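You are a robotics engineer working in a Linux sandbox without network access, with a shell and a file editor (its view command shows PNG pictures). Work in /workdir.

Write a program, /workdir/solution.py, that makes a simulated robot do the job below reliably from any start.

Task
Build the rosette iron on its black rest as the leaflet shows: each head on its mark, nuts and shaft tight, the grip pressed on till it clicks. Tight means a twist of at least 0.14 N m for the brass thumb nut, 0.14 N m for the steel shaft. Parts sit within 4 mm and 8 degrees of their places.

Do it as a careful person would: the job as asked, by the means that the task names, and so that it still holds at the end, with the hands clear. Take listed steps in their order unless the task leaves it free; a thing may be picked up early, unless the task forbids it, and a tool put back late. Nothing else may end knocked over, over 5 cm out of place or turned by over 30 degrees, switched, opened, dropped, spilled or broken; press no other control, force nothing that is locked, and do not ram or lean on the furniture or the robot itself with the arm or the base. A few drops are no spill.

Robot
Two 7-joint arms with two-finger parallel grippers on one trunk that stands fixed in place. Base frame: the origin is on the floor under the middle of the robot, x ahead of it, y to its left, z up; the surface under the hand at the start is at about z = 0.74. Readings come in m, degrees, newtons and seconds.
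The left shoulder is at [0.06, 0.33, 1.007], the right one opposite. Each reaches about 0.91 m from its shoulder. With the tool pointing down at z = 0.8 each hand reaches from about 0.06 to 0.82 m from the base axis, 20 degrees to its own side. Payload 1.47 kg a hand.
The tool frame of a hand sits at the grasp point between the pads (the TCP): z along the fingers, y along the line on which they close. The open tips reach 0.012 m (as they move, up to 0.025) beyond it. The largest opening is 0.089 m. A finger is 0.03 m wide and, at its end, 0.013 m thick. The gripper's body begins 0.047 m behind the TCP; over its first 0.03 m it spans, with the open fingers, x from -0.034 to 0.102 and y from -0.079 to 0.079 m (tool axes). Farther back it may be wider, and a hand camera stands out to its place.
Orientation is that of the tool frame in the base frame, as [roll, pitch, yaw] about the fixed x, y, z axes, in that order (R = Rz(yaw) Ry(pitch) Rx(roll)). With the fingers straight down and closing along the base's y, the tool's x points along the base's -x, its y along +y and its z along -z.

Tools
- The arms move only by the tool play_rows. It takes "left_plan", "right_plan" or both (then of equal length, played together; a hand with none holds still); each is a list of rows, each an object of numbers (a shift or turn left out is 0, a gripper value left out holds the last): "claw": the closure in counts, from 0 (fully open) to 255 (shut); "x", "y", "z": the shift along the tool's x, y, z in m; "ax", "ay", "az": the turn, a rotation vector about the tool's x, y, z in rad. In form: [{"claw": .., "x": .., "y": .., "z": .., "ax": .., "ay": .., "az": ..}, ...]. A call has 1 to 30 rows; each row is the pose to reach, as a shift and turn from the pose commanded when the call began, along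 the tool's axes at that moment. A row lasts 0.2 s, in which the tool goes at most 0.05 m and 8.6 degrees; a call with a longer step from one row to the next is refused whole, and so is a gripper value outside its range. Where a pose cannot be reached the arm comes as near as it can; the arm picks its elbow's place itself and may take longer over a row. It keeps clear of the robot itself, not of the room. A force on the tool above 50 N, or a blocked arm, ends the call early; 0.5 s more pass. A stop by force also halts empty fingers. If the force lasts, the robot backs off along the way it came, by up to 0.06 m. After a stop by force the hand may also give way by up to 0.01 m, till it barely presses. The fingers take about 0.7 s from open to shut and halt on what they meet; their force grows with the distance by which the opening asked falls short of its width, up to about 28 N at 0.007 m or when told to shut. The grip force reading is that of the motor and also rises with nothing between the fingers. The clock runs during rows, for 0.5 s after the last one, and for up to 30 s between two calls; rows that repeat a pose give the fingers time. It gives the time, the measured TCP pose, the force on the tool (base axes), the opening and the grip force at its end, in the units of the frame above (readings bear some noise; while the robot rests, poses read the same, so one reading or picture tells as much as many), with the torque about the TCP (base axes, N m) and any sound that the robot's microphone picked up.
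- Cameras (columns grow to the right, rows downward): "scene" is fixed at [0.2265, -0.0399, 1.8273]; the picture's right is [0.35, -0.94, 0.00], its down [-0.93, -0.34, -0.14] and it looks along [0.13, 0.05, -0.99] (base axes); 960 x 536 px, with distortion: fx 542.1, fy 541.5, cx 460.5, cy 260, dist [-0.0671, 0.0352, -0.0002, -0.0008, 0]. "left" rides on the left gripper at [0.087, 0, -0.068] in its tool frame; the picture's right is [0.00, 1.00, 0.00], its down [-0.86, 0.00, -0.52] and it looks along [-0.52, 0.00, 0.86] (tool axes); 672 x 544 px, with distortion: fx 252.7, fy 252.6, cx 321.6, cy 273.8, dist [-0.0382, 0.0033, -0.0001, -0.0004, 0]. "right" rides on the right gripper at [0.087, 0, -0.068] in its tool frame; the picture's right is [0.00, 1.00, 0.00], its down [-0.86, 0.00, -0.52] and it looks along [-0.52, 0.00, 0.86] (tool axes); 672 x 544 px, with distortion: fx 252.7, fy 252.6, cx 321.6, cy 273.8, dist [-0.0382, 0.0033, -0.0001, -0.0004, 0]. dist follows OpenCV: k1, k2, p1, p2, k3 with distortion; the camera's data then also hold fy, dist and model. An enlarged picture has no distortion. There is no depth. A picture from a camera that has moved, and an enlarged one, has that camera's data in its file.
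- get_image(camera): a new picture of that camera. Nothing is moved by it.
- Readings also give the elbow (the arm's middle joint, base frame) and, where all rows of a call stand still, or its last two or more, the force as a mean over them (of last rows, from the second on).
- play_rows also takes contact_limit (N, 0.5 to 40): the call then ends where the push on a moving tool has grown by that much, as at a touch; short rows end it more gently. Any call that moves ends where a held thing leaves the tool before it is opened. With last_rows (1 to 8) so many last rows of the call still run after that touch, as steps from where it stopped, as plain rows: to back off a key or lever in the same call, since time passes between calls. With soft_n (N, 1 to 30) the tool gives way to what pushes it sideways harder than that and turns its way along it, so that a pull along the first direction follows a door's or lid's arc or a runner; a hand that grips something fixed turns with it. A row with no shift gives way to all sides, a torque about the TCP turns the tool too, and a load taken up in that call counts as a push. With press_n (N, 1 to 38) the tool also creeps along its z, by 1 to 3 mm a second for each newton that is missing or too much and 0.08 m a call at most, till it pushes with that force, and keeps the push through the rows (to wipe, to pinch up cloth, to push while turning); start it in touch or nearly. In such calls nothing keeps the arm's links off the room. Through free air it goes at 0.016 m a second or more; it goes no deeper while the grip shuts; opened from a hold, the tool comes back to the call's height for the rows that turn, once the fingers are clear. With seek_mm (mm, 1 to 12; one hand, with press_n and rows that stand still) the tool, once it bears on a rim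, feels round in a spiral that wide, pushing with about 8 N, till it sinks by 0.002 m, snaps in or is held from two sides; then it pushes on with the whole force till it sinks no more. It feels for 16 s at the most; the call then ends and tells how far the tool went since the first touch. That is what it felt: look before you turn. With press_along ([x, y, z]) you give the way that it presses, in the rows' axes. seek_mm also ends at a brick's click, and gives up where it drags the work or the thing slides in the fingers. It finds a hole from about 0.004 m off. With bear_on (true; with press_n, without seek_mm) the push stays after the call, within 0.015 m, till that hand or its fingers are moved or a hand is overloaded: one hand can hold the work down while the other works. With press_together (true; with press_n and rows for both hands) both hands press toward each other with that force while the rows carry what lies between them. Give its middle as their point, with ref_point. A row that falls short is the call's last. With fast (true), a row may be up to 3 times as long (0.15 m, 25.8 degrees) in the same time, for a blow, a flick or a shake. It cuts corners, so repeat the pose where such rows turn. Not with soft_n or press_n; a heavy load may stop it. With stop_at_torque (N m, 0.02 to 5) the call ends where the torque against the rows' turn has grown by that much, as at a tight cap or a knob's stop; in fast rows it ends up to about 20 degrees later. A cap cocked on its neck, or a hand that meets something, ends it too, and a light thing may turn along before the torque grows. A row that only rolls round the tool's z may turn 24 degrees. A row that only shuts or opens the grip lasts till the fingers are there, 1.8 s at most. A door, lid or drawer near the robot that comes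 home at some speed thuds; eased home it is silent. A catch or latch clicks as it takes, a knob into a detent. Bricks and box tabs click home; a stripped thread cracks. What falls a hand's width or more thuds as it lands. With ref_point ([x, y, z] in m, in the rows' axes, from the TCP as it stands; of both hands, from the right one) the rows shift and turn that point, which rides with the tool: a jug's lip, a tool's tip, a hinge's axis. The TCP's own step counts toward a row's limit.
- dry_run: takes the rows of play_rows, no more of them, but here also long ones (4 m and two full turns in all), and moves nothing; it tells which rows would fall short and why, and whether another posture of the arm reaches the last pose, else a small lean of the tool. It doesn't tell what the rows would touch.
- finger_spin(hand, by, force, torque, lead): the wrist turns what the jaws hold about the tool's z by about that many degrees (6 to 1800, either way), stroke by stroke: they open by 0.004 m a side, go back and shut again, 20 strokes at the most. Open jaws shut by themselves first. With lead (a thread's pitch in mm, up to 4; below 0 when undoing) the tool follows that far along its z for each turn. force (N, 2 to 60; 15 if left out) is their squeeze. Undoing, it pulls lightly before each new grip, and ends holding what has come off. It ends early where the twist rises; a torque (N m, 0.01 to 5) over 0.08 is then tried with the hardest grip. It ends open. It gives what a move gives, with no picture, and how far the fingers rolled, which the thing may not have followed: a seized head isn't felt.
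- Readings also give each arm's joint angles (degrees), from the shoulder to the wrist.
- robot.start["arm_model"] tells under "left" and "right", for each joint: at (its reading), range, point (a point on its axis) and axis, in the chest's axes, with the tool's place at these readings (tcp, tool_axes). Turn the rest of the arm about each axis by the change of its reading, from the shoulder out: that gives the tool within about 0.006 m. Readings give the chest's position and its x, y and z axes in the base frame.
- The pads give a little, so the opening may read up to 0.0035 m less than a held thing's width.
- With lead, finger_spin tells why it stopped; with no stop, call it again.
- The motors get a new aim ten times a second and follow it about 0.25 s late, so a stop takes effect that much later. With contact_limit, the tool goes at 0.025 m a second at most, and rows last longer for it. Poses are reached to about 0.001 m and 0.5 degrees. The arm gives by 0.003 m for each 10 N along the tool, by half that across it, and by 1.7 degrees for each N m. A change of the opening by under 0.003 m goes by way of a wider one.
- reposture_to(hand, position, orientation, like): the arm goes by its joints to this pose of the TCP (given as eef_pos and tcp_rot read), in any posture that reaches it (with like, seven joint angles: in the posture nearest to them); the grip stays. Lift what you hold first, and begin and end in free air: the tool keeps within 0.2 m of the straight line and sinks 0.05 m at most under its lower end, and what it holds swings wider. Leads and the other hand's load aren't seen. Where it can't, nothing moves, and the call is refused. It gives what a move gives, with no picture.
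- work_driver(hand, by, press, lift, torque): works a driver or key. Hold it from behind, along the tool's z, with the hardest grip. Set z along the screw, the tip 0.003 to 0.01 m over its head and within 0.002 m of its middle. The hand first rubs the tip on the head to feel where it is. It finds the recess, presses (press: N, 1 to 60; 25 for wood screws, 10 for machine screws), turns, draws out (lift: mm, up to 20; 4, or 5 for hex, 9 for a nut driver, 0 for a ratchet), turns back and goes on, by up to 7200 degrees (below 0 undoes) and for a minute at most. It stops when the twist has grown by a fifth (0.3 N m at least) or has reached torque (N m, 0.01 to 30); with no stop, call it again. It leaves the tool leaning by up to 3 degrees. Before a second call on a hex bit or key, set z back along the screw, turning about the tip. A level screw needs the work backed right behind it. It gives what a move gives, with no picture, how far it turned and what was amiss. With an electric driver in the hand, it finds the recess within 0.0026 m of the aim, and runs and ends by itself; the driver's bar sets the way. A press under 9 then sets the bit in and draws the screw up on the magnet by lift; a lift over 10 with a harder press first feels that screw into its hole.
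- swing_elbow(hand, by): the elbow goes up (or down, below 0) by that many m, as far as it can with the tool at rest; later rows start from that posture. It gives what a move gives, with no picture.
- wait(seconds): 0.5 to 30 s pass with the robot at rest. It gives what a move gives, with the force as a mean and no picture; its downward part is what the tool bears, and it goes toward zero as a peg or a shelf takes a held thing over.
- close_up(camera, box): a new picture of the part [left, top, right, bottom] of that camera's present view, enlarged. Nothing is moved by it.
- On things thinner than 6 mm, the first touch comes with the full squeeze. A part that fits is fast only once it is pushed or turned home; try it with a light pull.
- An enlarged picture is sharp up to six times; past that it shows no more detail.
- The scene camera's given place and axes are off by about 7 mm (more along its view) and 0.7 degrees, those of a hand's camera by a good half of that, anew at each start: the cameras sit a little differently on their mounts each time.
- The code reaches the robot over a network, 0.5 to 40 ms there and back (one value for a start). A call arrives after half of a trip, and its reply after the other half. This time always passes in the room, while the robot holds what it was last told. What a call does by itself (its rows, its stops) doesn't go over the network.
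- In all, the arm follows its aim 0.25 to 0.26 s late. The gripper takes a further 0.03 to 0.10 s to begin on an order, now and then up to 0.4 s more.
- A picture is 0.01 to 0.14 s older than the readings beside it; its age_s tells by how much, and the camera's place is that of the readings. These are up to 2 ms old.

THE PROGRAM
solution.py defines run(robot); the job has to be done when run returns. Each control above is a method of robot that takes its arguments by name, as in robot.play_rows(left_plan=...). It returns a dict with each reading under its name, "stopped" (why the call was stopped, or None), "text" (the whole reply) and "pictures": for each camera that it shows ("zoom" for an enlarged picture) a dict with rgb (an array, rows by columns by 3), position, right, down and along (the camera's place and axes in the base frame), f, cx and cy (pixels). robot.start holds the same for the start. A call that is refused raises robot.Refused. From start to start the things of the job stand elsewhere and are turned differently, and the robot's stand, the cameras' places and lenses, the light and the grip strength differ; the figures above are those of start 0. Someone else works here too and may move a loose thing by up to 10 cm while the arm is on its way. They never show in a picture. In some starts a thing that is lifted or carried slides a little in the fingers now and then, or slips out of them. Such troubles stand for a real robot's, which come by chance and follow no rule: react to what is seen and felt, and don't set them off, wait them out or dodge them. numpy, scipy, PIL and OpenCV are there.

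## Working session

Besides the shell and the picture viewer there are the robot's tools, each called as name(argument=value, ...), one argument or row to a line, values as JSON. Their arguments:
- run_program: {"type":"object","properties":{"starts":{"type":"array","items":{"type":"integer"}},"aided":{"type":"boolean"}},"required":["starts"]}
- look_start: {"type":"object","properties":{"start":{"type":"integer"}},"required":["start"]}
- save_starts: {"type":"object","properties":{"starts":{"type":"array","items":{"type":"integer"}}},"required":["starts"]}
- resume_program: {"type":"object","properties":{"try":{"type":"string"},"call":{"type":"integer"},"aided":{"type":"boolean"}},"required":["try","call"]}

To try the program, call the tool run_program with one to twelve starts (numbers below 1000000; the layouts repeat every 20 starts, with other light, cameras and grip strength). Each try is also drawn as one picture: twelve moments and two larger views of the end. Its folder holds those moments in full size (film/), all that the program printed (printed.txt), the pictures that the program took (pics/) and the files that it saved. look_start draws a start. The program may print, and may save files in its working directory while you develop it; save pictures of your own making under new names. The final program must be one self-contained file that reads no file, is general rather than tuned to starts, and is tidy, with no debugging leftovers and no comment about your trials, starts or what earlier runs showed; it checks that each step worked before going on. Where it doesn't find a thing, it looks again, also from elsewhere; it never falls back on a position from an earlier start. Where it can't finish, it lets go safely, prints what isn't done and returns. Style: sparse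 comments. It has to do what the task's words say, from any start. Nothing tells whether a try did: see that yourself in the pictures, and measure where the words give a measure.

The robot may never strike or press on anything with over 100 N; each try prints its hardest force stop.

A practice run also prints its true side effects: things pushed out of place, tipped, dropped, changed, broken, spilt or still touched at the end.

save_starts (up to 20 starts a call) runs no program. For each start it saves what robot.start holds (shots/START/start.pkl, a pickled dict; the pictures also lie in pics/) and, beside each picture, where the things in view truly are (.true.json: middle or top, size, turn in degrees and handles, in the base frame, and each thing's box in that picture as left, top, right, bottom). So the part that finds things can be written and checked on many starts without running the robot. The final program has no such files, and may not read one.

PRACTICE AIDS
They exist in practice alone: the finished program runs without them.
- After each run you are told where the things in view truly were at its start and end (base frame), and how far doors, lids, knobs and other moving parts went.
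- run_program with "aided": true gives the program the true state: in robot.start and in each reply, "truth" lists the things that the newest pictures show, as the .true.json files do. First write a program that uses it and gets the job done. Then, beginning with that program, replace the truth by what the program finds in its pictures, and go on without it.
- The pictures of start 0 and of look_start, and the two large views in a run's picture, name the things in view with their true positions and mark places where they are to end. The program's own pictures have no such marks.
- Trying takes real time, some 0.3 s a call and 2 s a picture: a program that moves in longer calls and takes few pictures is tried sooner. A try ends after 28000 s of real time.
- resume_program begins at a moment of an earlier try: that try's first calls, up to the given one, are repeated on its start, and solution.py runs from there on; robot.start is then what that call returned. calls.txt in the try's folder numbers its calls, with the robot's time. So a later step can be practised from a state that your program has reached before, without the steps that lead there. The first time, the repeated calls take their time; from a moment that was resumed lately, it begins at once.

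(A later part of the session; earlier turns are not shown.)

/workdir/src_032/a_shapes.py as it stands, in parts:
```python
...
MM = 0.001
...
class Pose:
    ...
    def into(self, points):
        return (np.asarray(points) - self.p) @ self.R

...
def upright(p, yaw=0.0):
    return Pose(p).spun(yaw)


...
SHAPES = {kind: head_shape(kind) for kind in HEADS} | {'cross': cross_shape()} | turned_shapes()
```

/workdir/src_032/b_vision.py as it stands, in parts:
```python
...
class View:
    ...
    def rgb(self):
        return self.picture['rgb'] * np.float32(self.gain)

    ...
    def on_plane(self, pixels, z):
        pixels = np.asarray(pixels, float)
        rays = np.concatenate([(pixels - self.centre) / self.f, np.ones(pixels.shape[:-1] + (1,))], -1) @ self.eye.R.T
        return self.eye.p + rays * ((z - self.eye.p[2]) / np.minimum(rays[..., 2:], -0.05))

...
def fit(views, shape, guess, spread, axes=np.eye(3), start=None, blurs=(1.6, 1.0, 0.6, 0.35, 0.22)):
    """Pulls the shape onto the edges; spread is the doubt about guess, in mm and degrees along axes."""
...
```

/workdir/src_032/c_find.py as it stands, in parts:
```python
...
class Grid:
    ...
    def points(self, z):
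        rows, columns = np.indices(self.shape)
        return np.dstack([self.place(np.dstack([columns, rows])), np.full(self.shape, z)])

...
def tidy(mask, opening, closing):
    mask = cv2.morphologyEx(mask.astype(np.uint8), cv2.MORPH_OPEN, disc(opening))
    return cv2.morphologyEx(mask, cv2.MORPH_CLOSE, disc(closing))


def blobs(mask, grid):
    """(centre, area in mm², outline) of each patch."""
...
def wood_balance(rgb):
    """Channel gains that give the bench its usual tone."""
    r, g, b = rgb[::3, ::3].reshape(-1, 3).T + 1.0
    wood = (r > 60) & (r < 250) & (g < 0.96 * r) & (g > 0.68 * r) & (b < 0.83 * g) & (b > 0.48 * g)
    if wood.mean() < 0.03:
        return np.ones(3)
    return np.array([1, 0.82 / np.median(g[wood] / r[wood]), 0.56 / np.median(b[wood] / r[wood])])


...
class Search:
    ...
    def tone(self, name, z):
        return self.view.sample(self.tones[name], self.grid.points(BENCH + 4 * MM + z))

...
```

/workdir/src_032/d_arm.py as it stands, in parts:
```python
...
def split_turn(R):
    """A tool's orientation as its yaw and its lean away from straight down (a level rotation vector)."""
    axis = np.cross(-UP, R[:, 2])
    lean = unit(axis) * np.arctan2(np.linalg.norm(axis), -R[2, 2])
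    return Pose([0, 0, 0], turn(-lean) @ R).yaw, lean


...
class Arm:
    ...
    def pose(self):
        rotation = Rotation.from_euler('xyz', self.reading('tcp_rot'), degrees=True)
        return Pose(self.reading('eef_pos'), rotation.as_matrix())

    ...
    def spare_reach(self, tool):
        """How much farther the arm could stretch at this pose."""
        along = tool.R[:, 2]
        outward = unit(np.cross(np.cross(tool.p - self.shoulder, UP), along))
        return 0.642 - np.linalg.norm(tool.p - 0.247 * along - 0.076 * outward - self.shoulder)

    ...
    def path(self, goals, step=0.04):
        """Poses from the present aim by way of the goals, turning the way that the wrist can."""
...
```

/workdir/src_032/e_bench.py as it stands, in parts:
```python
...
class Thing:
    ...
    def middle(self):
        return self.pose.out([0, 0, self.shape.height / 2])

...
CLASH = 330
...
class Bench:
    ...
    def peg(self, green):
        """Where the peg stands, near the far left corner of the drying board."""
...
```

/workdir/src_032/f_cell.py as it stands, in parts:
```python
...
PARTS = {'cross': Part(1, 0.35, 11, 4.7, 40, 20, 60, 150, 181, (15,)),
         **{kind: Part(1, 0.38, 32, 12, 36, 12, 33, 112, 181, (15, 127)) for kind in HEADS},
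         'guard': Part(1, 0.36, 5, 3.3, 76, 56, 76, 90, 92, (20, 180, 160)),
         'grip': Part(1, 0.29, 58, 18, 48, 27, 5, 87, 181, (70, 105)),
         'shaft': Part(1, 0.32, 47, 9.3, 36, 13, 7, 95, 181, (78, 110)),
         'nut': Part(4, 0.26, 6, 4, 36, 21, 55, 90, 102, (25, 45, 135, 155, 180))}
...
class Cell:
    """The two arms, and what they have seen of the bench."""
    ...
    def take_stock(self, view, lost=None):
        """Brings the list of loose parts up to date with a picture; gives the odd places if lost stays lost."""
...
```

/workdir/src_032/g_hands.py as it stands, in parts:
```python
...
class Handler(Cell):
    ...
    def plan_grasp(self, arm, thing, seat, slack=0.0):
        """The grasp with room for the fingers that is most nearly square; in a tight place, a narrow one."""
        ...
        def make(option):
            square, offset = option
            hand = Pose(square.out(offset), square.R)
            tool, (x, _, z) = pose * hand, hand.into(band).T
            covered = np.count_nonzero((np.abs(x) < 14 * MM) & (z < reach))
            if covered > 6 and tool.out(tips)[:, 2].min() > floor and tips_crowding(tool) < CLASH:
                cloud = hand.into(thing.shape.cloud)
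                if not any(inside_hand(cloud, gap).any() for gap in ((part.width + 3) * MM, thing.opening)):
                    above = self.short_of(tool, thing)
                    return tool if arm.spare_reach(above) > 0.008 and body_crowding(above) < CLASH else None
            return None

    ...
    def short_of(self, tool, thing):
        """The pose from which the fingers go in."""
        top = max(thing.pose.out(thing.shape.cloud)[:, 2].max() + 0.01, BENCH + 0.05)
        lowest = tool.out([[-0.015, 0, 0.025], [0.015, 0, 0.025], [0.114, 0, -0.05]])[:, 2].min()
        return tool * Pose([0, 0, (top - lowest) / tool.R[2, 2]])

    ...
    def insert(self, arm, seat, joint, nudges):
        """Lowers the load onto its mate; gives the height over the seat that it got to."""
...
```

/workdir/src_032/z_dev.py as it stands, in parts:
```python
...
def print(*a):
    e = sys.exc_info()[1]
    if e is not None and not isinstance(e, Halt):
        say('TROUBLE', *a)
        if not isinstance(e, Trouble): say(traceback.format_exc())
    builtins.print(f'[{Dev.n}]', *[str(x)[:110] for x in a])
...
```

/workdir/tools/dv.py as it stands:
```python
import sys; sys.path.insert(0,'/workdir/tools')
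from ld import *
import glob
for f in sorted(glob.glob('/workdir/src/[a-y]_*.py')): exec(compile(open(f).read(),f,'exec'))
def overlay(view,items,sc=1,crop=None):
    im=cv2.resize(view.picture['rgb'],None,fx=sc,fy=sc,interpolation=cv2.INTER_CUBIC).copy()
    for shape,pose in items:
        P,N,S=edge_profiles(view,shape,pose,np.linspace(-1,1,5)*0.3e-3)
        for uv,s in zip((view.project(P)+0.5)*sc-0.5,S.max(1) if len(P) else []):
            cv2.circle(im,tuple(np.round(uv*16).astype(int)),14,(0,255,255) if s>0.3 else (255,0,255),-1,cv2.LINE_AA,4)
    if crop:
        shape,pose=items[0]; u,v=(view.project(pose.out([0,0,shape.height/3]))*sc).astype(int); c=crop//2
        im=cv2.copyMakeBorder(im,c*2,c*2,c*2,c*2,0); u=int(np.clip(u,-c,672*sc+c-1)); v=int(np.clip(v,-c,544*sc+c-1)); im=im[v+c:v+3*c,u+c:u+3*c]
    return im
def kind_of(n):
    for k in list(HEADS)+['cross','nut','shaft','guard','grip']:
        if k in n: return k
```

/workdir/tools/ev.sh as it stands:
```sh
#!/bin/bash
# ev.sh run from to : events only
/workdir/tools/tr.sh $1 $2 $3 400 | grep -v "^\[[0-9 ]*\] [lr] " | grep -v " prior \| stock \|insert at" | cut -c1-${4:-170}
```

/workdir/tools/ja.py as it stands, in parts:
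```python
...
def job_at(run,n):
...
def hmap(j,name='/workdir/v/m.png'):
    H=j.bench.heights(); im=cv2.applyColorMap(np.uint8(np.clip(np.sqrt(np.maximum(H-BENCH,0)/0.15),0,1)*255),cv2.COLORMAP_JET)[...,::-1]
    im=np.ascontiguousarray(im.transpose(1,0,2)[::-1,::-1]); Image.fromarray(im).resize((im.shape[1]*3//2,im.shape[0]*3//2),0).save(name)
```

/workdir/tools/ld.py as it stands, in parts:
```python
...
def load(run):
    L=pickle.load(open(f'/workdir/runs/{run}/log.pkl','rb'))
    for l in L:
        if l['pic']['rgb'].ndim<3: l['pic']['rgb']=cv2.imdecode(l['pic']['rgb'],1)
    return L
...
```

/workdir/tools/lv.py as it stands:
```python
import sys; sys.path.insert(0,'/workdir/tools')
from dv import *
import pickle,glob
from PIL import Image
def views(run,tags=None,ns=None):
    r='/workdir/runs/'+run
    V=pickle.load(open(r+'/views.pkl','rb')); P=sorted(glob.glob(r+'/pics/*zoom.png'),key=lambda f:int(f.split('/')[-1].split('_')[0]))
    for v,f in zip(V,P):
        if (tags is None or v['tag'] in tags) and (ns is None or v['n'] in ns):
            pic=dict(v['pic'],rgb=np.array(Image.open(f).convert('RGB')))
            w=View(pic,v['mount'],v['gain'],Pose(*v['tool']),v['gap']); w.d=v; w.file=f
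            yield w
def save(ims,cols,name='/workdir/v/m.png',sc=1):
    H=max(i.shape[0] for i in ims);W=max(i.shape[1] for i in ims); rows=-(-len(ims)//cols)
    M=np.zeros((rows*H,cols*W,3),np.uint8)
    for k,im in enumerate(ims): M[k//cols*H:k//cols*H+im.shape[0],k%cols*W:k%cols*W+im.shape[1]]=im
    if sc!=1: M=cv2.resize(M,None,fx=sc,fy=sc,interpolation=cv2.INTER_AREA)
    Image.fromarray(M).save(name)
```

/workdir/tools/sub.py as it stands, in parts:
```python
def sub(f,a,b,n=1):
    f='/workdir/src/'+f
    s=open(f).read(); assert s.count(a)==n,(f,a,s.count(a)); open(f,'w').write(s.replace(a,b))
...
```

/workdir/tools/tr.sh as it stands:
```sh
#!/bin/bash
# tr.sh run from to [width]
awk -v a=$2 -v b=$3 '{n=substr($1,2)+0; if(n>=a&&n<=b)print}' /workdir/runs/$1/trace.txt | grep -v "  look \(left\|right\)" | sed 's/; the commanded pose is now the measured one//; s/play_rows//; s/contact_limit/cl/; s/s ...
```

```bash
cd /workdir && python3 - <<'E'
import sys; sys.path.insert(0,'tools')
from sub import *
sub('c_find.py','''    """Channel gains that give the bench its usual tone."""
''','''    """Channel gains that give the bench its usual tone, and brighten it if the camera is dim."""
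''')
sub('c_find.py','''    wood = (r > 60) & (r < 250) & (g < 0.96 * r) & (g > 0.68 * r) & (b < 0.83 * g) & (b > 0.48 * g)
    if wood.mean() < 0.03:
        return np.ones(3)
    return np.array([1, 0.82 / np.median(g[wood] / r[wood]), 0.56 / np.median(b[wood] / r[wood])])
''','''    lit = (r > min(60, 0.4 * np.percentile(r, 85))) & (r < 250)
    wood = lit & (g < 0.96 * r) & (g > 0.68 * r) & (b < 0.83 * g) & (b > 0.48 * g)
    if wood.mean() < 0.03:
        return np.ones(3)
    tint = np.array([1, 0.82 / np.median(g[wood] / r[wood]), 0.56 / np.median(b[wood] / r[wood])])
    return tint * max(1, 135 / np.median(r[wood]))
''')
E
timeout 550 python3 - <<'E'
import sys; sys.path.insert(0,'tools')
from ja import *
run='032_start110'
g=wood_balance(np.array(Image.open(f'runs/{run}/pics/000_right.png').convert('RGB'))); print(g)
V=pickle.load(open(f'runs/{run}/views.pkl','rb')); rest=Pose(*[v for v in V if v['rest']][-1]['rest'])
for w in views(run):
    if w.d['hand']!='right': continue
    out=[]
    for gain in (w.gain,g):
        w.gain=gain; w.cache={}
        if w.d['tag']=='look_over' and (w.d['n']<60 or 490<w.d['n']<536):
            c=Cell.__new__(Cell); c.bench=Bench(rest); c.take_stock(w); out.append(', '.join(f'{t.kind} {t.pose.p[0]:.2f} {t.pose.p[1]:.2f} {t.score:.2f}' for t in c.bench.loose))
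        elif w.d['load']:
            k,p,R_=w.d['load']; out.append(f"{k} {fit([w],SHAPES[k],w.tool*Pose(p,R_),(0.8,0.5,0.4,0.5,0.7,2),w.tool.R)[1]/PARTS[k].least:.2f}")
    if out: print(w.d['n'],w.d['tag'],*out,sep='\n    ' if len(out[0])>20 else '  ')
E
```

```text
[2.077 2.1   2.185]
22
    look_over
    cross 0.44 -0.26 1.99, shaft 0.54 -0.29 1.15
    cross 0.44 -0.26 2.13, grip 0.28 -0.25 1.56, shaft 0.54 -0.29 1.44
24
    look_over
    cross 0.44 -0.26 2.02, nut 0.72 -0.30 2.00, nut 0.57 -0.11 2.00
    cross 0.44 -0.26 2.12, nut 0.72 -0.30 2.00, nut 0.57 -0.11 2.00, nut 0.52 -0.01 2.00
28  look_over    guard 0.45 -0.39 1.77, shaft 0.54 -0.29 1.23, nut 0.72 -0.30 2.00
32
    look_over
    guard 0.45 -0.39 1.20, nut 0.34 -0.38 2.00
    guard 0.45 -0.39 1.73, grip 0.28 -0.25 1.04, nut 0.34 -0.38 2.00
145  present  cross 0.95  cross 1.28
300  present  nut 0.42  nut 0.90
303  set_down  nut 0.48  nut 0.96
315  present  nut 0.78  nut 1.28
424  present  nut 1.11  nut 1.52
432  present  nut 1.10  nut 1.52
498  look_over    guard 0.45 -0.39 1.77, shaft 0.54 -0.29 1.27
506  present  shaft 0.53  shaft 0.69
510  set_down  shaft 0.69  shaft 0.98
516  look_over    
518  look_over    shaft 0.57 -0.07 1.03
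520  look_over    
522  look_over  grip 0.28 -0.25 1.03  grip 0.28 -0.25 1.43
524  look_over    
527
    look_over
    guard 0.45 -0.39 1.34
    guard 0.45 -0.39 1.80
529  look_over    guard 0.45 -0.39 1.49
598  present  guard 0.92  guard 1.21
613  present  grip 0.99  grip 1.23
```

```bash
cd /workdir && timeout 500 python3 - <<'E'
import sys; sys.path.insert(0,'tools')
from lv import *
D={}
for f in sorted(glob.glob('runs/*/pics/000_[lr]*.png')+glob.glob('shots/*/pics/*_[lr]*t.png')):
    s=f.split('/')[1].split('start')[-1]; h=f.split('_')[-1][0]
    if (s,h) not in D:
        im=np.array(Image.open(f).convert('RGB')); g=im.astype(np.float32).mean(2)
        hf=g-cv2.GaussianBlur(g,(0,0),1.0); noise=1.48*np.median(np.abs(hf[(g>40)&(g<230)]))
        a=np.hypot(cv2.Sobel(g,cv2.CV_32F,1,0),cv2.Sobel(g,cv2.CV_32F,0,1)); b=cv2.GaussianBlur(g,(0,0),2); b=np.hypot(cv2.Sobel(b,cv2.CV_32F,1,0),cv2.Sobel(b,cv2.CV_32F,0,1))
        w=wood_balance(im)
        D[s,h]=(noise,np.percentile(a,99.5)/np.percentile(b,99.5),w[1]/w[0],w[2]/w[0],w[0])
A=np.array(list(D.values())); K=list(D)
print(np.percentile(A,[0,2,10,50,90,98,100],axis=0).round(2))
for c in range(4): 
    o=np.argsort(A[:,c]); print(c,[(K[i],round(A[i,c],2)) for i in list(o[:3])+list(o[-3:])])
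E
```

```text
[[0.7  1.7  0.91 0.84 1.  ]
 [0.71 1.74 0.94 0.86 1.  ]
 [0.75 1.86 0.97 0.91 1.  ]
 [0.85 2.23 1.01 1.01 1.  ]
 [0.96 2.58 1.05 1.09 1.05]
 [1.02 2.84 1.06 1.12 1.12]
 [1.32 2.87 1.07 1.13 2.08]]
0 [(('79', 'l'), np.float64(0.7)), (('75', 'l'), np.float64(0.7)), (('95', 'l'), np.float64(0.71)), (('88', 'r'), np.float64(1.06)), (('5', 'r'), np.float64(1.11)), (('92', 'r'), np.float64(1.32))]
1 [(('79', 'l'), np.float64(1.7)), (('83', 'l'), np.float64(1.71)), (('75', 'l'), np.float64(1.71)), (('5', 'r'), np.float64(2.87)), (('88', 'l'), np.float64(2.87)), (('109', 'r'), np.float64(2.87))]
2 [(('14', 'r'), np.float64(0.91)), (('26', 'l'), np.float64(0.93)), (('16', 'l'), np.float64(0.93)), (('88', 'l'), np.float64(1.07)), (('63', 'l'), np.float64(1.07)), (('15', 'l'), np.float64(1.07))]
3 [(('26', 'l'), np.float64(0.84)), (('14', 'r'), np.float64(0.85)), (('16', 'r'), np.float64(0.86)), (('15', 'l'), np.float64(1.13)), (('87', 'l'), np.float64(1.13)), (('73', 'l'), np.float64(1.13))]
```

```bash
cd /workdir && cat > tools/t_det4.py <<'E'
import sys; sys.path.insert(0,'/workdir/tools')
from ja import *
import os
cv2.setNumThreads(1)
target=float(sys.argv[1]); pat=sys.argv[2]; nruns=int(sys.argv[3])
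runs=[os.path.basename(r) for r in sorted(glob.glob(f'/workdir/runs/{pat}_*')) if os.path.exists(r+'/views.pkl')][:nruns]
out=[]; rng=np.random.default_rng(0)
def expo(im,k): return np.uint8(np.clip(im*k+rng.normal(0,0.8*(k<0.8),im.shape),0,255)+0.5) if k!=1 else im
def med(rgb):
    r, g, b = rgb[::3, ::3].reshape(-1, 3).T + 1.0
    return np.median(r[(r > 60) & (r<250) & (g < 0.96 * r) & (g > 0.68 * r) & (b < 0.83 * g) & (b > 0.48 * g)])
for run in runs:
    V=pickle.load(open(f'/workdir/runs/{run}/views.pkl','rb')); rest=Pose(*[v for v in V if v['rest']][-1]['rest'])
    S={h:np.array(Image.open(f'/workdir/runs/{run}/pics/000_{h}.png').convert('RGB')) for h in ('left','right')}
    K={h:target/med(S[h]) if target else 1 for h in S}; G={h:wood_balance(expo(S[h],K[h])) for h in S}
    found=set(); c=Cell.__new__(Cell); c.bench=Bench(rest); T={}
    W=list(views(run,['look_over'],[v['n'] for v in V if v['tag']=='look_over'][:8]))
    for w in W:
        h=w.d['hand']; w.picture['rgb']=expo(w.picture['rgb'],K[h]); w.gain=G[h]
        c.take_stock(w)
        for t in w.d['truth']:
            if kind_of(t['name']): T[kind_of(t['name']),round(t['centre'][0],2),round(t['centre'][1],2)]=np.array(t['centre'])
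    miss=[k[0] for k,p in T.items() if not any(t.kind==k[0] and np.linalg.norm(t.middle[:2]-p[:2])<0.012 for t in c.bench.loose)]
    false=[(t.kind,round(float(t.score),2)) for t in c.bench.loose if not any(t.kind==k[0] and np.linalg.norm(t.middle[:2]-p[:2])<0.012 for k,p in T.items())]
    print(target,run,len(T),'miss',miss,'false',false,'wood',int(tidy(c.bench.ground['wood'],3,5).sum()/1000),'green',int(c.bench.ground['green'].sum()/1000),'paper',int(c.bench.ground['paper'].sum()/1000),'blue',int(c.bench.ground['blue'].sum()/100),flush=True)
E
ls -d runs/02[5-8]_* | head -30; (timeout 280 python3 tools/t_det4.py 0 '02[78]' 8 > /tmp/e0.txt; timeout 280 python3 tools/t_det4.py 50 '02[78]' 8 > /tmp/e1.txt) & (timeout 280 python3 tools/t_det4.py 235 '02[78]' 8 > /tmp/e2.txt;  timeout 280 python3 tools/t_det4.py 290 '02[78]' 8 > /tmp/e3.txt); wait; cat /tmp/e[0-3].txt
```

```text
runs/025_start64
runs/025_start72
runs/026_start64
runs/026_start72
runs/027_start22
runs/027_start26
runs/027_start43
runs/027_start59
runs/027_start64
runs/027_start73
runs/027_start74
runs/027_start77
runs/027_start78
runs/027_start79
runs/028_start22
runs/028_start26
runs/028_start43
runs/028_start63
runs/028_start64
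runs/028_start74
runs/028_start77
runs/028_start80
0.0 027_start22 12 miss [] false [] wood 93 green 23 paper 16 blue 27
0.0 027_start26 12 miss [] false [] wood 89 green 23 paper 22 blue 24
0.0 027_start43 12 miss [] false [] wood 95 green 23 paper 19 blue 21
0.0 027_start59 12 miss [] false [] wood 88 green 24 paper 12 blue 29
0.0 027_start64 12 miss [] false [] wood 91 green 23 paper 17 blue 26
0.0 027_start73 12 miss [] false [] wood 87 green 23 paper 13 blue 32
0.0 027_start74 12 miss [] false [] wood 90 green 24 paper 15 blue 24
0.0 027_start77 12 miss [] false [] wood 96 green 23 paper 14 blue 25
50.0 027_start22 12 miss [] false [] wood 92 green 23 paper 16 blue 26
50.0 027_start26 12 miss ['nut'] false [] wood 88 green 24 paper 22 blue 23
50.0 027_start43 12 miss [] false [] wood 93 green 23 paper 19 blue 20
50.0 027_start59 12 miss [] false [] wood 88 green 24 paper 12 blue 28
50.0 027_start64 12 miss [] false [] wood 90 green 23 paper 17 blue 25
50.0 027_start73 12 miss [] false [] wood 87 green 23 paper 13 blue 31
50.0 027_start74 12 miss ['nut'] false [] wood 88 green 23 paper 14 blue 21
50.0 027_start77 12 miss ['nut', 'nut'] false [] wood 93 green 23 paper 14 blue 24
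235.0 027_start22 12 miss [] false [('nut', 1.02)] wood 85 green 23 paper 23 blue 27
235.0 027_start26 12 miss [] false [] wood 101 green 24 paper 12 blue 26
235.0 027_start43 12 miss [] false [] wood 94 green 24 paper 19 blue 25
235.0 027_start59 12 miss ['guard'] false [] wood 87 green 24 paper 13 blue 30
235.0 027_start64 12 miss [] false [] wood 89 green 23 paper 17 blue 26
235.0 027_start73 12 miss [] false [] wood 87 green 23 paper 13 blue 32
235.0 027_start74 12 miss [] false [] wood 92 green 24 paper 13 blue 25
235.0 027_start77 12 miss [] false [] wood 102 green 23 paper 7 blue 27
290.0 027_start22 12 miss ['guard', 'nut'] false [] wood 76 green 23 paper 36 blue 20
290.0 027_start26 12 miss ['guard', 'nut', 'nut'] false [] wood 65 green 24 paper 49 blue 21
290.0 027_start43 12 miss ['guard', 'shaft'] false [('nut', 1.98), ('nut', 1.48), ('nut', 1.01)] wood 126 green 21 paper 0 blue 8
290.0 027_start59 12 miss ['cross', 'guard', 'nut', 'nut'] false [] wood 51 green 24 paper 52 blue 26
290.0 027_start64 12 miss ['nut', 'nut'] false [] wood 63 green 24 paper 46 blue 24
290.0 027_start73 12 miss ['guard', 'nut', 'grip'] false [('nut', 2.0), ('nut', 1.17), ('nut', 1.27)] wood 78 green 23 paper 28 blue 29
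290.0 027_start74 12 miss ['guard'] false [('nut', 1.34), ('nut', 1.56), ('nut', 1.53)] wood 102 green 24 paper 17 blue 10
290.0 027_start77 12 miss [] false [('nut', 1.18)] wood 101 green 23 paper 14 blue 27
```

```bash
cd /workdir && sed -i 's|max(1, 135 / np.median(r\[wood\]))|max(1, 150 / np.median(r[wood]))|' src/c_find.py && grep -n "150 /" src/c_find.py && (timeout 500 python3 tools/t_det4.py 0 '02[2478]' 26 > /tmp/e0.txt) & (sleep 1; cd /workdir; timeout 500 python3 tools/t_det4.py 55 '02[2478]' 26 > /tmp/e1.txt); wait; cut -c1-90 /tmp/e[01].txt
```

```text
67:    return tint * max(1, 150 / np.median(r[wood]))
0.0 022_start63 12 miss [] false [] wood 90 green 23 paper 21 blue 25
0.0 022_start71 12 miss [] false [] wood 94 green 23 paper 16 blue 25
0.0 022_start72 12 miss [] false [] wood 94 green 24 paper 11 blue 28
0.0 022_start75 12 miss [] false [] wood 92 green 23 paper 11 blue 28
0.0 022_start76 12 miss [] false [] wood 94 green 23 paper 16 blue 23
0.0 022_start77 12 miss [] false [] wood 96 green 23 paper 14 blue 26
0.0 024_start63 12 miss [] false [] wood 90 green 24 paper 21 blue 24
0.0 024_start68 12 miss [] false [] wood 100 green 23 paper 14 blue 25
0.0 024_start69 12 miss [] false [] wood 92 green 24 paper 14 blue 28
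0.0 024_start70 12 miss [] false [] wood 93 green 23 paper 11 blue 27
0.0 024_start77 12 miss [] false [] wood 96 green 23 paper 14 blue 25
0.0 024_start80 12 miss [] false [] wood 90 green 24 paper 12 blue 30
0.0 027_start22 12 miss [] false [] wood 94 green 23 paper 16 blue 27
0.0 027_start26 12 miss [] false [] wood 89 green 23 paper 22 blue 24
0.0 027_start43 12 miss [] false [] wood 95 green 23 paper 19 blue 21
0.0 027_start59 12 miss [] false [] wood 88 green 24 paper 13 blue 29
0.0 027_start64 12 miss [] false [] wood 91 green 23 paper 17 blue 26
0.0 027_start73 12 miss [] false [] wood 87 green 23 paper 13 blue 32
0.0 027_start74 12 miss [] false [] wood 90 green 24 paper 15 blue 24
0.0 027_start77 12 miss [] false [] wood 97 green 23 paper 14 blue 25
0.0 027_start78 12 miss [] false [] wood 91 green 24 paper 18 blue 27
0.0 027_start79 12 miss [] false [] wood 90 green 24 paper 12 blue 25
0.0 028_start22 12 miss [] false [] wood 94 green 23 paper 16 blue 26
0.0 028_start26 12 miss [] false [] wood 89 green 23 paper 22 blue 24
0.0 028_start43 12 miss [] false [] wood 96 green 23 paper 19 blue 21
0.0 028_start63 12 miss [] false [] wood 90 green 23 paper 21 blue 24
55.0 022_start63 12 miss [] false [] wood 88 green 23 paper 21 blue 24
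55.0 022_start71 12 miss ['nut', 'nut'] false [] wood 92 green 23 paper 15 blue 21
55.0 022_start72 12 miss [] false [] wood 93 green 24 paper 11 blue 28
55.0 022_start75 12 miss [] false [] wood 91 green 23 paper 11 blue 28
55.0 022_start76 12 miss ['nut', 'nut', 'nut'] false [] wood 92 green 23 paper 15 blue 19
55.0 022_start77 12 miss ['nut', 'nut'] false [] wood 94 green 23 paper 14 blue 25
55.0 024_start63 12 miss [] false [] wood 88 green 23 paper 21 blue 24
55.0 024_start68 12 miss [] false [] wood 97 green 23 paper 17 blue 23
55.0 024_start69 12 miss [] false [] wood 91 green 24 paper 14 blue 27
55.0 024_start70 12 miss [] false [] wood 93 green 23 paper 11 blue 27
55.0 024_start77 12 miss ['nut', 'nut'] false [] wood 94 green 23 paper 14 blue 25
55.0 024_start80 12 miss [] false [] wood 90 green 24 paper 12 blue 30
55.0 027_start22 12 miss [] false [] wood 93 green 23 paper 16 blue 27
55.0 027_start26 12 miss [] false [] wood 88 green 24 paper 22 blue 23
55.0 027_start43 12 miss [] false [] wood 93 green 23 paper 19 blue 21
55.0 027_start59 12 miss [] false [] wood 88 green 24 paper 13 blue 28
55.0 027_start64 12 miss [] false [] wood 90 green 23 paper 17 blue 26
55.0 027_start73 12 miss [] false [] wood 87 green 23 paper 13 blue 31
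55.0 027_start74 12 miss ['nut'] false [] wood 88 green 23 paper 14 blue 21
55.0 027_start77 12 miss ['nut'] false [] wood 94 green 23 paper 14 blue 25
55.0 027_start78 12 miss [] false [] wood 91 green 24 paper 18 blue 27
55.0 027_start79 12 miss [] false [] wood 89 green 24 paper 12 blue 24
55.0 028_start22 12 miss [] false [] wood 93 green 23 paper 16 blue 26
55.0 028_start26 12 miss [] false [] wood 88 green 24 paper 22 blue 23
55.0 028_start43 12 miss [] false [] wood 93 green 23 paper 19 blue 21
55.0 028_start63 12 miss [] false [] wood 89 green 23 paper 21 blue 24
```

```bash
cd /workdir && tools/tr.sh 032_start111 180 205 200; echo; tools/ev.sh 032_start108 255 290 170; echo; tools/ev.sh 032_start109 312 345 170
```

```text
[180 351] l 2 [440.2 -18.9 827.2] [179.9, 0.0, -119.7] F [0.9, -0.4, 1.5] Mz -0.01 gap 0.0307 q [10, 23, 35, 116, -18, 46, -64] 
[181 352] l 16 {'stop_at_torque': 0.2} [439.7 -19.3 827.9] [179.9, 0.0, -121.4] F [-0.6, -1.0, -0.4] Mz 0.01 gap 0.0204 q [10, 23, 35, 116, -18, 46, -66] stop 5 : the torque grew by the amount asked
[182 354] l 2 [439.9 -19. 827.9] [179.9, 0.0, -121.4] F [-1.1, 0.6, 0.4] Mz -0.01 gap 0.0307 q [10, 23, 35, 116, -18, 46, -66] 
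[183 354] HEAD flower l -0.4 []
[184 355] l 4 [440.1 -19.9 857.6] [179.9, 0.0, -121.4] F [-0.1, -0.7, -0.7] Mz 0.03 gap 0.0307 q [8, 20, 37, 115, -16, 50, -68] 
[184 355] DONE flower nut cpu 62
[184 355] STEP place star nut
[185 359] l 18 [ 419.7 277.4 1040.6] [-180.0, 0.1, 0.0] F [-0.4, -0.1, -0.8] Mz -0.02 gap 0.0307 q [-15, -24, 20, 127, 8, 76, 1] 
[186 367] r 13 [ 540.2 -295.7 953.4] [-179.9, -0.3, 89.8] F [-0.3, -0.3, 0.3] Mz 0.02 gap 0.0886 q [0, 3, 4, 116, 0, 61, -86] 
[187 367] stock None 0 shaft 0.516 -0.293 t0 1.56, nut 0.541 -0.255 t0 2.00, guard 0.689 -0.369 t1 1.39, grip 0.406 -0.382 t2 1.23, nut 0.379 -0.484 t0 2.00, nut 0.518 -0.486 t0 2.00
[188 373] r 7 [ 540.8 -240.4 817.9] [180.0, 12.1, 89.8] F [-0.4, 0.9, -0.3] Mz 0.0 gap 0.0353 q [8, 18, 7, 120, -19, 47, -61] 
[189 373] measure nut [ 540.9 -254.2 748.1] yaw 59.9 tilt 0.0 score 0.56 
[190 382] r 3 [ 540.8 -240.5 818.1] [180.0, 12.1, 89.8] F [0.1, 0.9, -0.3] Mz 0.01 gap 0.0353 q [8, 18, 7, 120, -19, 47, -62] 
[191 383] r 11 {'cl': 4} [ 541.3 -243.2 804.2] [-179.9, 12.1, 89.8] F [0.6, 0.1, 0.4] Mz 0.01 gap 0.0353 q [8, 20, 6, 120, -20, 45, -61] stop 6 : TOUCH got
[192 384] r 3 [ 540.2 -240.8 817.1] [180.0, 12.1, 89.8] F [-0.1, 0.2, 0.4] Mz 0.01 gap 0.0353 q [8, 18, 7, 120, -19, 47, -61] 
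[192 384] TROUBLE a nut on the star head: the fingers met something beside the nut
[192 384] STEP place star nut
[193 388] r 12 [ 496.9 -522.8 951. ] [179.9, -0.2, 59.8] F [0.0, -0.4, -0.1] Mz 0.01 gap 0.0353 q [-14, 2, -10, 117, 1, 61, -84] 
[194 388] stock None 0 shaft 0.516 -0.293 t0 1.56, nut 0.541 -0.254 t0 2.00, guard 0.689 -0.369 t1 1.39, grip 0.406 -0.382 t2 1.23, nut 0.381 -0.485 t0 2.00, nut 0.520 -0.487 t0 2.00
[195 391] r 7 [ 518.7 -486.5 814.3] [-179.8, -0.2, 59.9] F [-0.3, -0.5, 0.7] Mz -0.01 gap 0.0353 q [-12, 16, -8, 124, 4, 40, -81] 
[196 391] measure nut [ 520. -487.6 740.3] yaw -0.3 tilt 0.0 score 0.55 
[197 398] r 4 [ 519.3 -487.4 813.9] [-179.8, -0.2, 74.8] F [-0.3, 0.2, 0.2] Mz 0.02 gap 0.0353 q [-14, 16, -5, 124, 2, 40, -96] 
[198 401] r 12 {'cl': 4} [ 519.8 -487.1 767.2] [-179.7, -0.2, 74.8] F [0.1, 0.8, -0.9] Mz 0.01 gap 0.0353 q [-14, 22, -5, 125, 4, 34, -96] 
[199 402] r 1 [ 519.8 -487.1 767.1] [-179.7, -0.2, 74.8] F [-0.6, -0.3, -0.4] Mz -0.01 gap 0.0212 q [-14, 22, -5, 125, 4, 33, -96] 
[199 402] picked right nut [-0.5 0. 26.8] yaw 75.1 tilt 179.8 lean 0
[200 406] r 12 [ 433.5 -233.6 809. ] [-179.9, -0.3, 107.1] F [0.5, -1.0, -1.3] Mz 0.0 gap 0.0212 q [3, 1, 11, 146, 0, 34, -93] 
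[201 408] r 11 [359.2 -18.5 876.3] [-179.9, -0.3, 134.9] F [-0.3, 0.0, -0.9] Mz -0.01 gap 0.0212 q [19, 0, 27, 133, 0, 47, -89] 
[202 408] prior [-0.5 0. 26.8] yaw 75.1 tilt 179.8
[202 408] hold nut [-0.5 0.3 26.8] yaw 75.1 tilt 179.6 score 1.55 
[202 408] locate star True [360.2 -18.4 748.7] yaw -0.5 tilt 0.1 score 0.53 
[202 408] insert at [360.2 -18.4 798.9] yaw 60.0 tilt 0.0
[203 410] r 3 [359.2 -18.4 876.2] [-179.9, 0.2, 135.4] F [0.7, 0.0, -0.1] Mz 0.02 gap 0.0212 q [19, 0, 27, 133, 0, 47, -89] 
[204 416] r 25 {'cl': 3} [359.8 -17.7 832.1] [-179.9, 0.2, 135.4] F [-0.8, -0.2, -0.6] Mz 0.02 gap 0.0212 q [20, 6, 26, 135, -4, 40, -86] stop 24 : TOUCH got
[204 416] inserted nut 6.4
[205 417] r 1 [359.7 -17.7 832.2] [179.6, 0.2, 135.4] F [0.9, 0.8, -0.2] Mz 0.01 gap 0.0331 q [20, 6, 26, 136, -4, 39, -86] 
[205 417] released nut [360.4 -18. 805.3] yaw 60.3 tilt 0.3 lean 0

[257 507] HEAD star l -0.6 []
[258 508] DONE star nut cpu 68
[258 508] STEP place wheel nut
[263 516] measure nut [ 422.2 -222.2 746.7] yaw -55.9 tilt 45.8 score 0.37 
[267 529] picked right nut [-7.8 -0.1 28.9] yaw 152.5 tilt 155.8 lean 22
[268 533] TROUBLE a nut on the wheel head: the nut slipped
[271 536] LOST nut truth [] known [([0.633, -0.07, 0.75], 0, np.float64(2.0))]
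[273 539] LOST nut truth [] known [([0.633, -0.07, 0.75], 0, np.float64(2.0))]
[275 542] LOST nut truth [] known [([0.633, -0.07, 0.75], 0, np.float64(2.0)), ([0.55, 0.036, 0.75], 0, np.float64(2.0))]
[275 542] STEP place wheel nut
[279 547] measure nut [551. 36.8 741. ] yaw -0.3 tilt 0.0 score 0.40 
[283 558] picked right nut [ 0.5 -0.1 27.5] yaw -74.9 tilt 179.9 lean 0
[285 561] hold nut [ 0.1 -0.2 27.5] yaw -74.9 tilt 179.2 score 1.46 
[285 561] locate wheel True [491. 99.5 748.6] yaw -44.8 tilt 0.1 score 0.52 
[287 568] inserted nut 6.9
[288 569] released nut [490.7 100.1 805.8] yaw 15.1 tilt 0.2 lean 1
[290 570] sits True nut [-0.4 -0.5 6.8] yaw 0.1 tilt 1.1 
[290 570] DONE wheel nut cpu 83
[290 570] STEP tighten_nut wheel nut

[313 626] HEAD wheel r -0.8 []
[314 627] DONE wheel nut cpu 69
[314 627] STEP place heart nut
[319 637] measure nut [ 721.2 -152.4 740.9] yaw -59.8 tilt 0.0 score 0.40 
[322 648] picked right nut [ 1.4 0.4 25.8] yaw -74.7 tilt 179.9 lean 0
[323 650] TROUBLE a nut on the heart head: the nut slipped
[328 656] LOST nut truth [] known [([0.687, -0.111, 0.75], 0, np.float64(2.0))]
[328 656] STEP place heart nut
[333 666] measure nut [ 689.2 -110.3 755.5] yaw 56.6 tilt 155.7 score 0.41 
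[337 682] picked right nut [ 4.3 0.4 16.2] yaw 115.4 tilt 24.0 lean 12
[339 687] hold nut [ 2.9 0. 18. ] yaw 118.1 tilt 24.4 score 1.34 
[341 690] hold nut [ 2.8 0. 18.1] yaw 119.2 tilt 24.5 score 1.39 
[343 698] released nut [ 474.7 -124.5 766.8] yaw 16.7 tilt 99.8 lean 56
```

```bash
cd /workdir && timeout 100 python3 - <<'E'
import sys; sys.path.insert(0,'tools')
from ja import *
tool=Pose(np.array([541.3,-243.2,804.2])*MM,Rotation.from_euler('xyz',[-179.9,12.1,89.8],degrees=True).as_matrix())
j=job_at('032_start111',189)
sh=[t for t in j.bench.loose if t.kind=='shaft'][0]
print(sh.pose.p,sh.shape.height,tool.into(sh.pose.out([0,0,sh.shape.height]))*1000)
ims=[w.picture['rgb'] for w in views('032_start111',None,[187,189])]
save(ims,2)
E
grep -n "picked right nut\|measure nut \[ 54" runs/032_start111/trace.txt | head; tools/tr.sh 032_start111 320 345 170 | head -5
```

```text
[ 0.516 -0.293  0.746] 0.10200000000000001 [-58.437 -25.577 -32.262]
285:[189 373]   measure nut [ 540.9 -254.2  748.1] yaw 59.9 tilt 0.0 score 0.56 
300:[199 402]   picked right nut [-0.5  0.  26.8] yaw 75.1 tilt 179.8 lean 0
378:[259 541]   picked right nut [ 0.2  0.1 28.7] yaw -89.8 tilt 179.8 lean 0
446:[310 667]   measure nut [ 540.8 -254.7  747.6] yaw 39.4 tilt 0.0 score 0.57 
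451:[314 685]   picked right nut [ 7.2  0.2 27.6] yaw 29.9 tilt 174.1 lean 6
[320 698] r 1 [ 358.4 -102.3 832.9] [-180.0, 6.1, 89.6] F [0.5, -0.5, -1.1] Mz 0.01 gap 0.0331 q [27, -2, 13, 143, -6, 43, -46] 
[320 698] released nut [359.6 -99.1 805. ] yaw 59.9 tilt 0.1 lean 6
[321 700] r 4 [359. -98.8 865.1] [-180.0, 6.1, 89.6] F [0.3, -0.3, -1.1] Mz 0.0 gap 0.0331 q [27, -6, 13, 141, -4, 49, -47] 
[322 700] sits True nut [-0.2 0.4 6.2] yaw -0.1 tilt 0.9 
[322 700] DONE heart nut cpu 122
```

View /workdir/v/m.png

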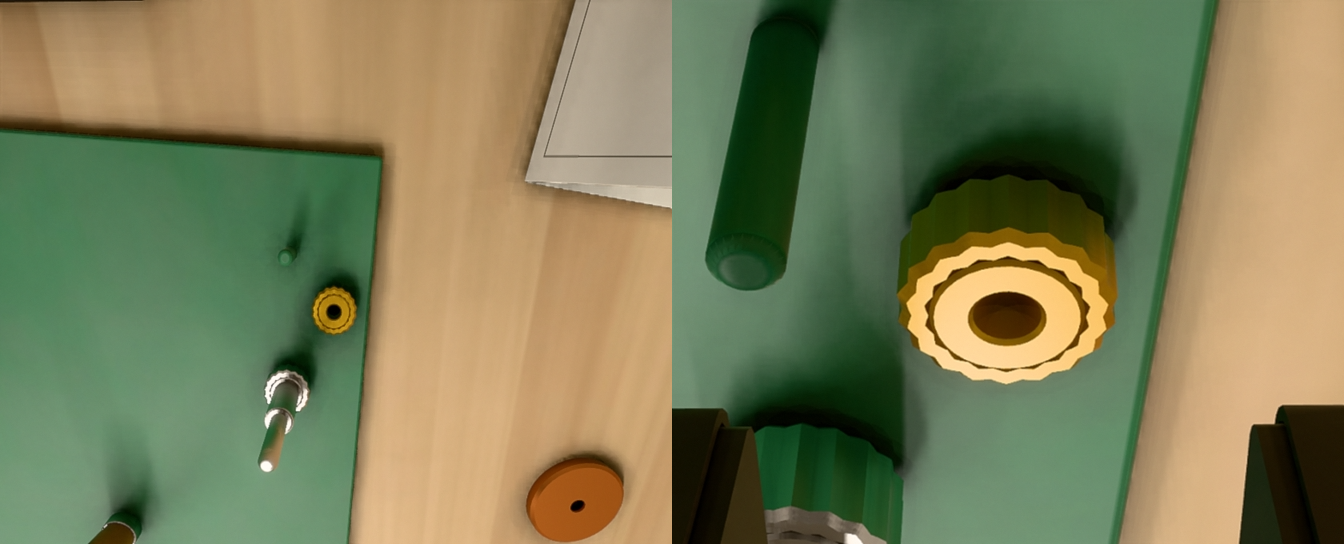

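```bash
cd /workdir && timeout 200 python3 - <<'E'
import sys; sys.path.insert(0,'tools')
from ja import *
j=job_at('032_start111',189)
b=j.bench; green=tidy(b.ground['green'],5,9); P=b.peg(green)
print(b.grid.points(0)[P].mean(0) if np.ndim(P) else None)
for _,area,outline in blobs(green,b.grid): print(area, cv2.boxPoints(cv2.minAreaRect(np.float32(outline))).round(3).tolist())
w=list(views('032_start111',None,[187]))[0]
print(w.on_plane([288,256],0.783),w.on_plane([290,246],0.748), w.on_plane([382,156],0.748))
w=list(views('032_start111',None,[189]))[0]
print(w.on_plane([74,262],0.783),w.on_plane([115,35],0.748))
hmap(j)
E
```

```text
[ 0.521 -0.23   0.   ]
36626.0 [[0.3230000138282776, 0.14000000059604645], [0.515999972820282, 0.09200000017881393], [0.5630000233650208, 0.27799999713897705], [0.36899998784065247, 0.32600000500679016]]
63424.0 [[0.2669999897480011, -0.4020000100135803], [0.5479999780654907, -0.421999990940094], [0.5640000104904175, -0.19200000166893005], [0.2840000092983246, -0.1720000058412552]]
[ 0.522 -0.229  0.783] [ 0.521 -0.227  0.748] [ 0.563 -0.193  0.748]
[ 0.522 -0.224  0.783] [ 0.521 -0.229  0.748]
```

View /workdir/v/m.png

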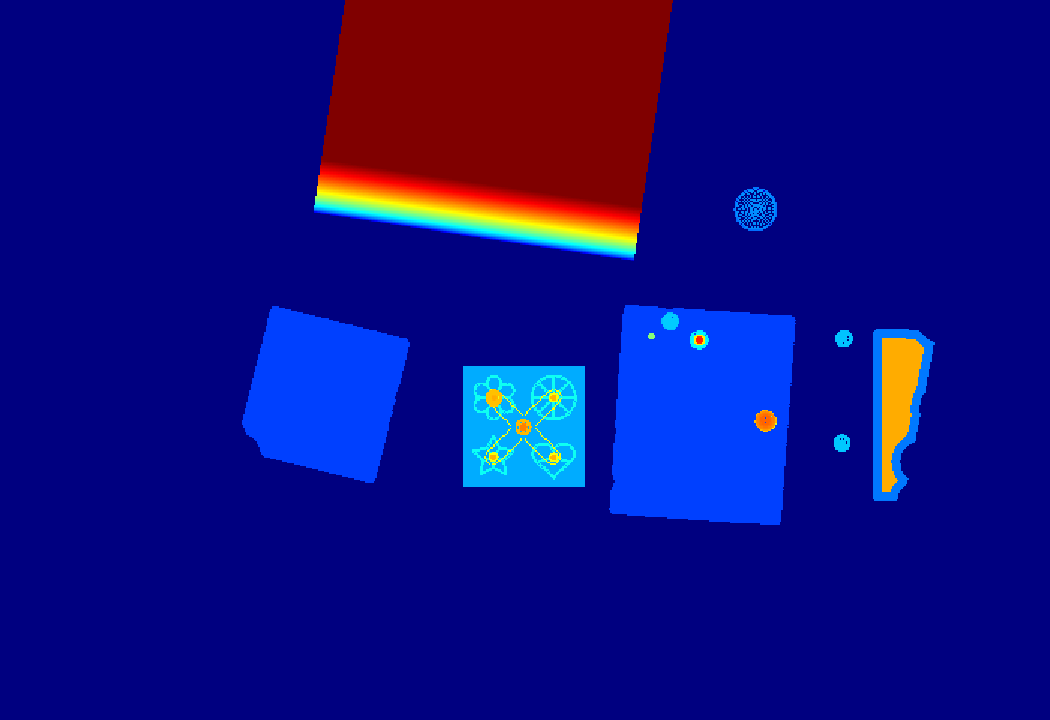

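```bash
cd /workdir && python3 - <<'E'
import sys; sys.path.insert(0,'tools')
from sub import *
sub('g_hands.py','''                    above = self.short_of(tool, thing)
                    return tool if arm.spare_reach(above) > 0.008 and body_crowding(above) < CLASH else None
''','''                    above, midway = self.short_of(tool, thing), tool * Pose([0, 0, -0.025])
                    clear = max(body_crowding(above), tips_crowding(midway)) < CLASH
                    return tool if clear and arm.spare_reach(above) > 0.008 else None
''')
E
tools/build.sh; awk 'length>120' src/[a-y]_*.py; cat tools/t_plan.py | head -40; timeout 200 python3 - <<'E'
import sys; sys.path.insert(0,'tools')
from ja import *
j=job_at('032_start111',189)
th=min([t for t in j.bench.loose if t.kind=='nut'],key=lambda t:np.hypot(*(t.pose.p[:2]-[0.541,-0.254])))
th.pose=upright([0.5409,-0.2542,0.7481],60)
t=j.plan_grasp(j.arms[1],th,upright([0.36,-0.02,0.8])); print(t.p,split_turn(t.R)[0],180-t.tilt,th.hemmed_in)
E
```

```text
2239 solution.py
import sys,time; sys.path.insert(0,'/workdir/tools')
from dv import *
import pickle
class R: pass
def job_for(n):
    r=R(); r.start=pickle.load(open(f'/workdir/shots/{n}/start.pkl','rb')); j=Job(r); T=truth0(n)
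    rest=([t for k,t in T.items() if 'rest' in k]+[dict(centre=[0.45,0.09])])[0]
    j.bench=Bench(upright([*rest['centre'][:2],POCKETS],0))
    for arm,away in zip(j.arms,(0.34,-0.48)):
        arm.home=pointing_down([0.42,j.bench.rest.p[1]+away,1.04],0); arm.wall=j.bench.high[1]-5*MM; arm.aim=arm.home; arm.rest=j.bench.rest
    for k,t in T.items():
        kind=kind_of(k)
        if kind: j.bench.loose.append(Thing(kind,upright([*t['centre'][:2],max(t['foot_top_z'][0],0.74)],t['yaw']+90)))
    j.bench.ground['wood'][:]=1
    return j
if __name__=='__main__':
  for n in range(20):
    j=job_for(n); out=[]; t0=time.time()
    for th in j.bench.loose:
        seat=j.bench.rest*SEATS[th.kind] if th.kind in HEADS else j.bench.rest.raised(0.06)
        arm=min(j.arms,key=lambda a:j.effort(a,th,seat))
        try:
            tool=j.plan_grasp(arm,th,seat); h=tool.inverse()*th.pose
            if askew(h)>1 or j.spare(arm,seat.p)<0: out.append(f'{th.kind}{th.pose.p[:2]} {arm.hand[0]} lean {askew(h):.0f} hold {h.p*1e3} there {j.spare(arm,seat.p):.2f}')
        except Trouble as e: out.append(f'{th.kind}{th.pose.p[:2]} {arm.hand[0]} FAIL')
    print(n,len(j.bench.loose),f'{time.time()-t0:.1f}s',out)
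[ 0.54  -0.249  0.777] 105.0 12.000000000000028 False
```

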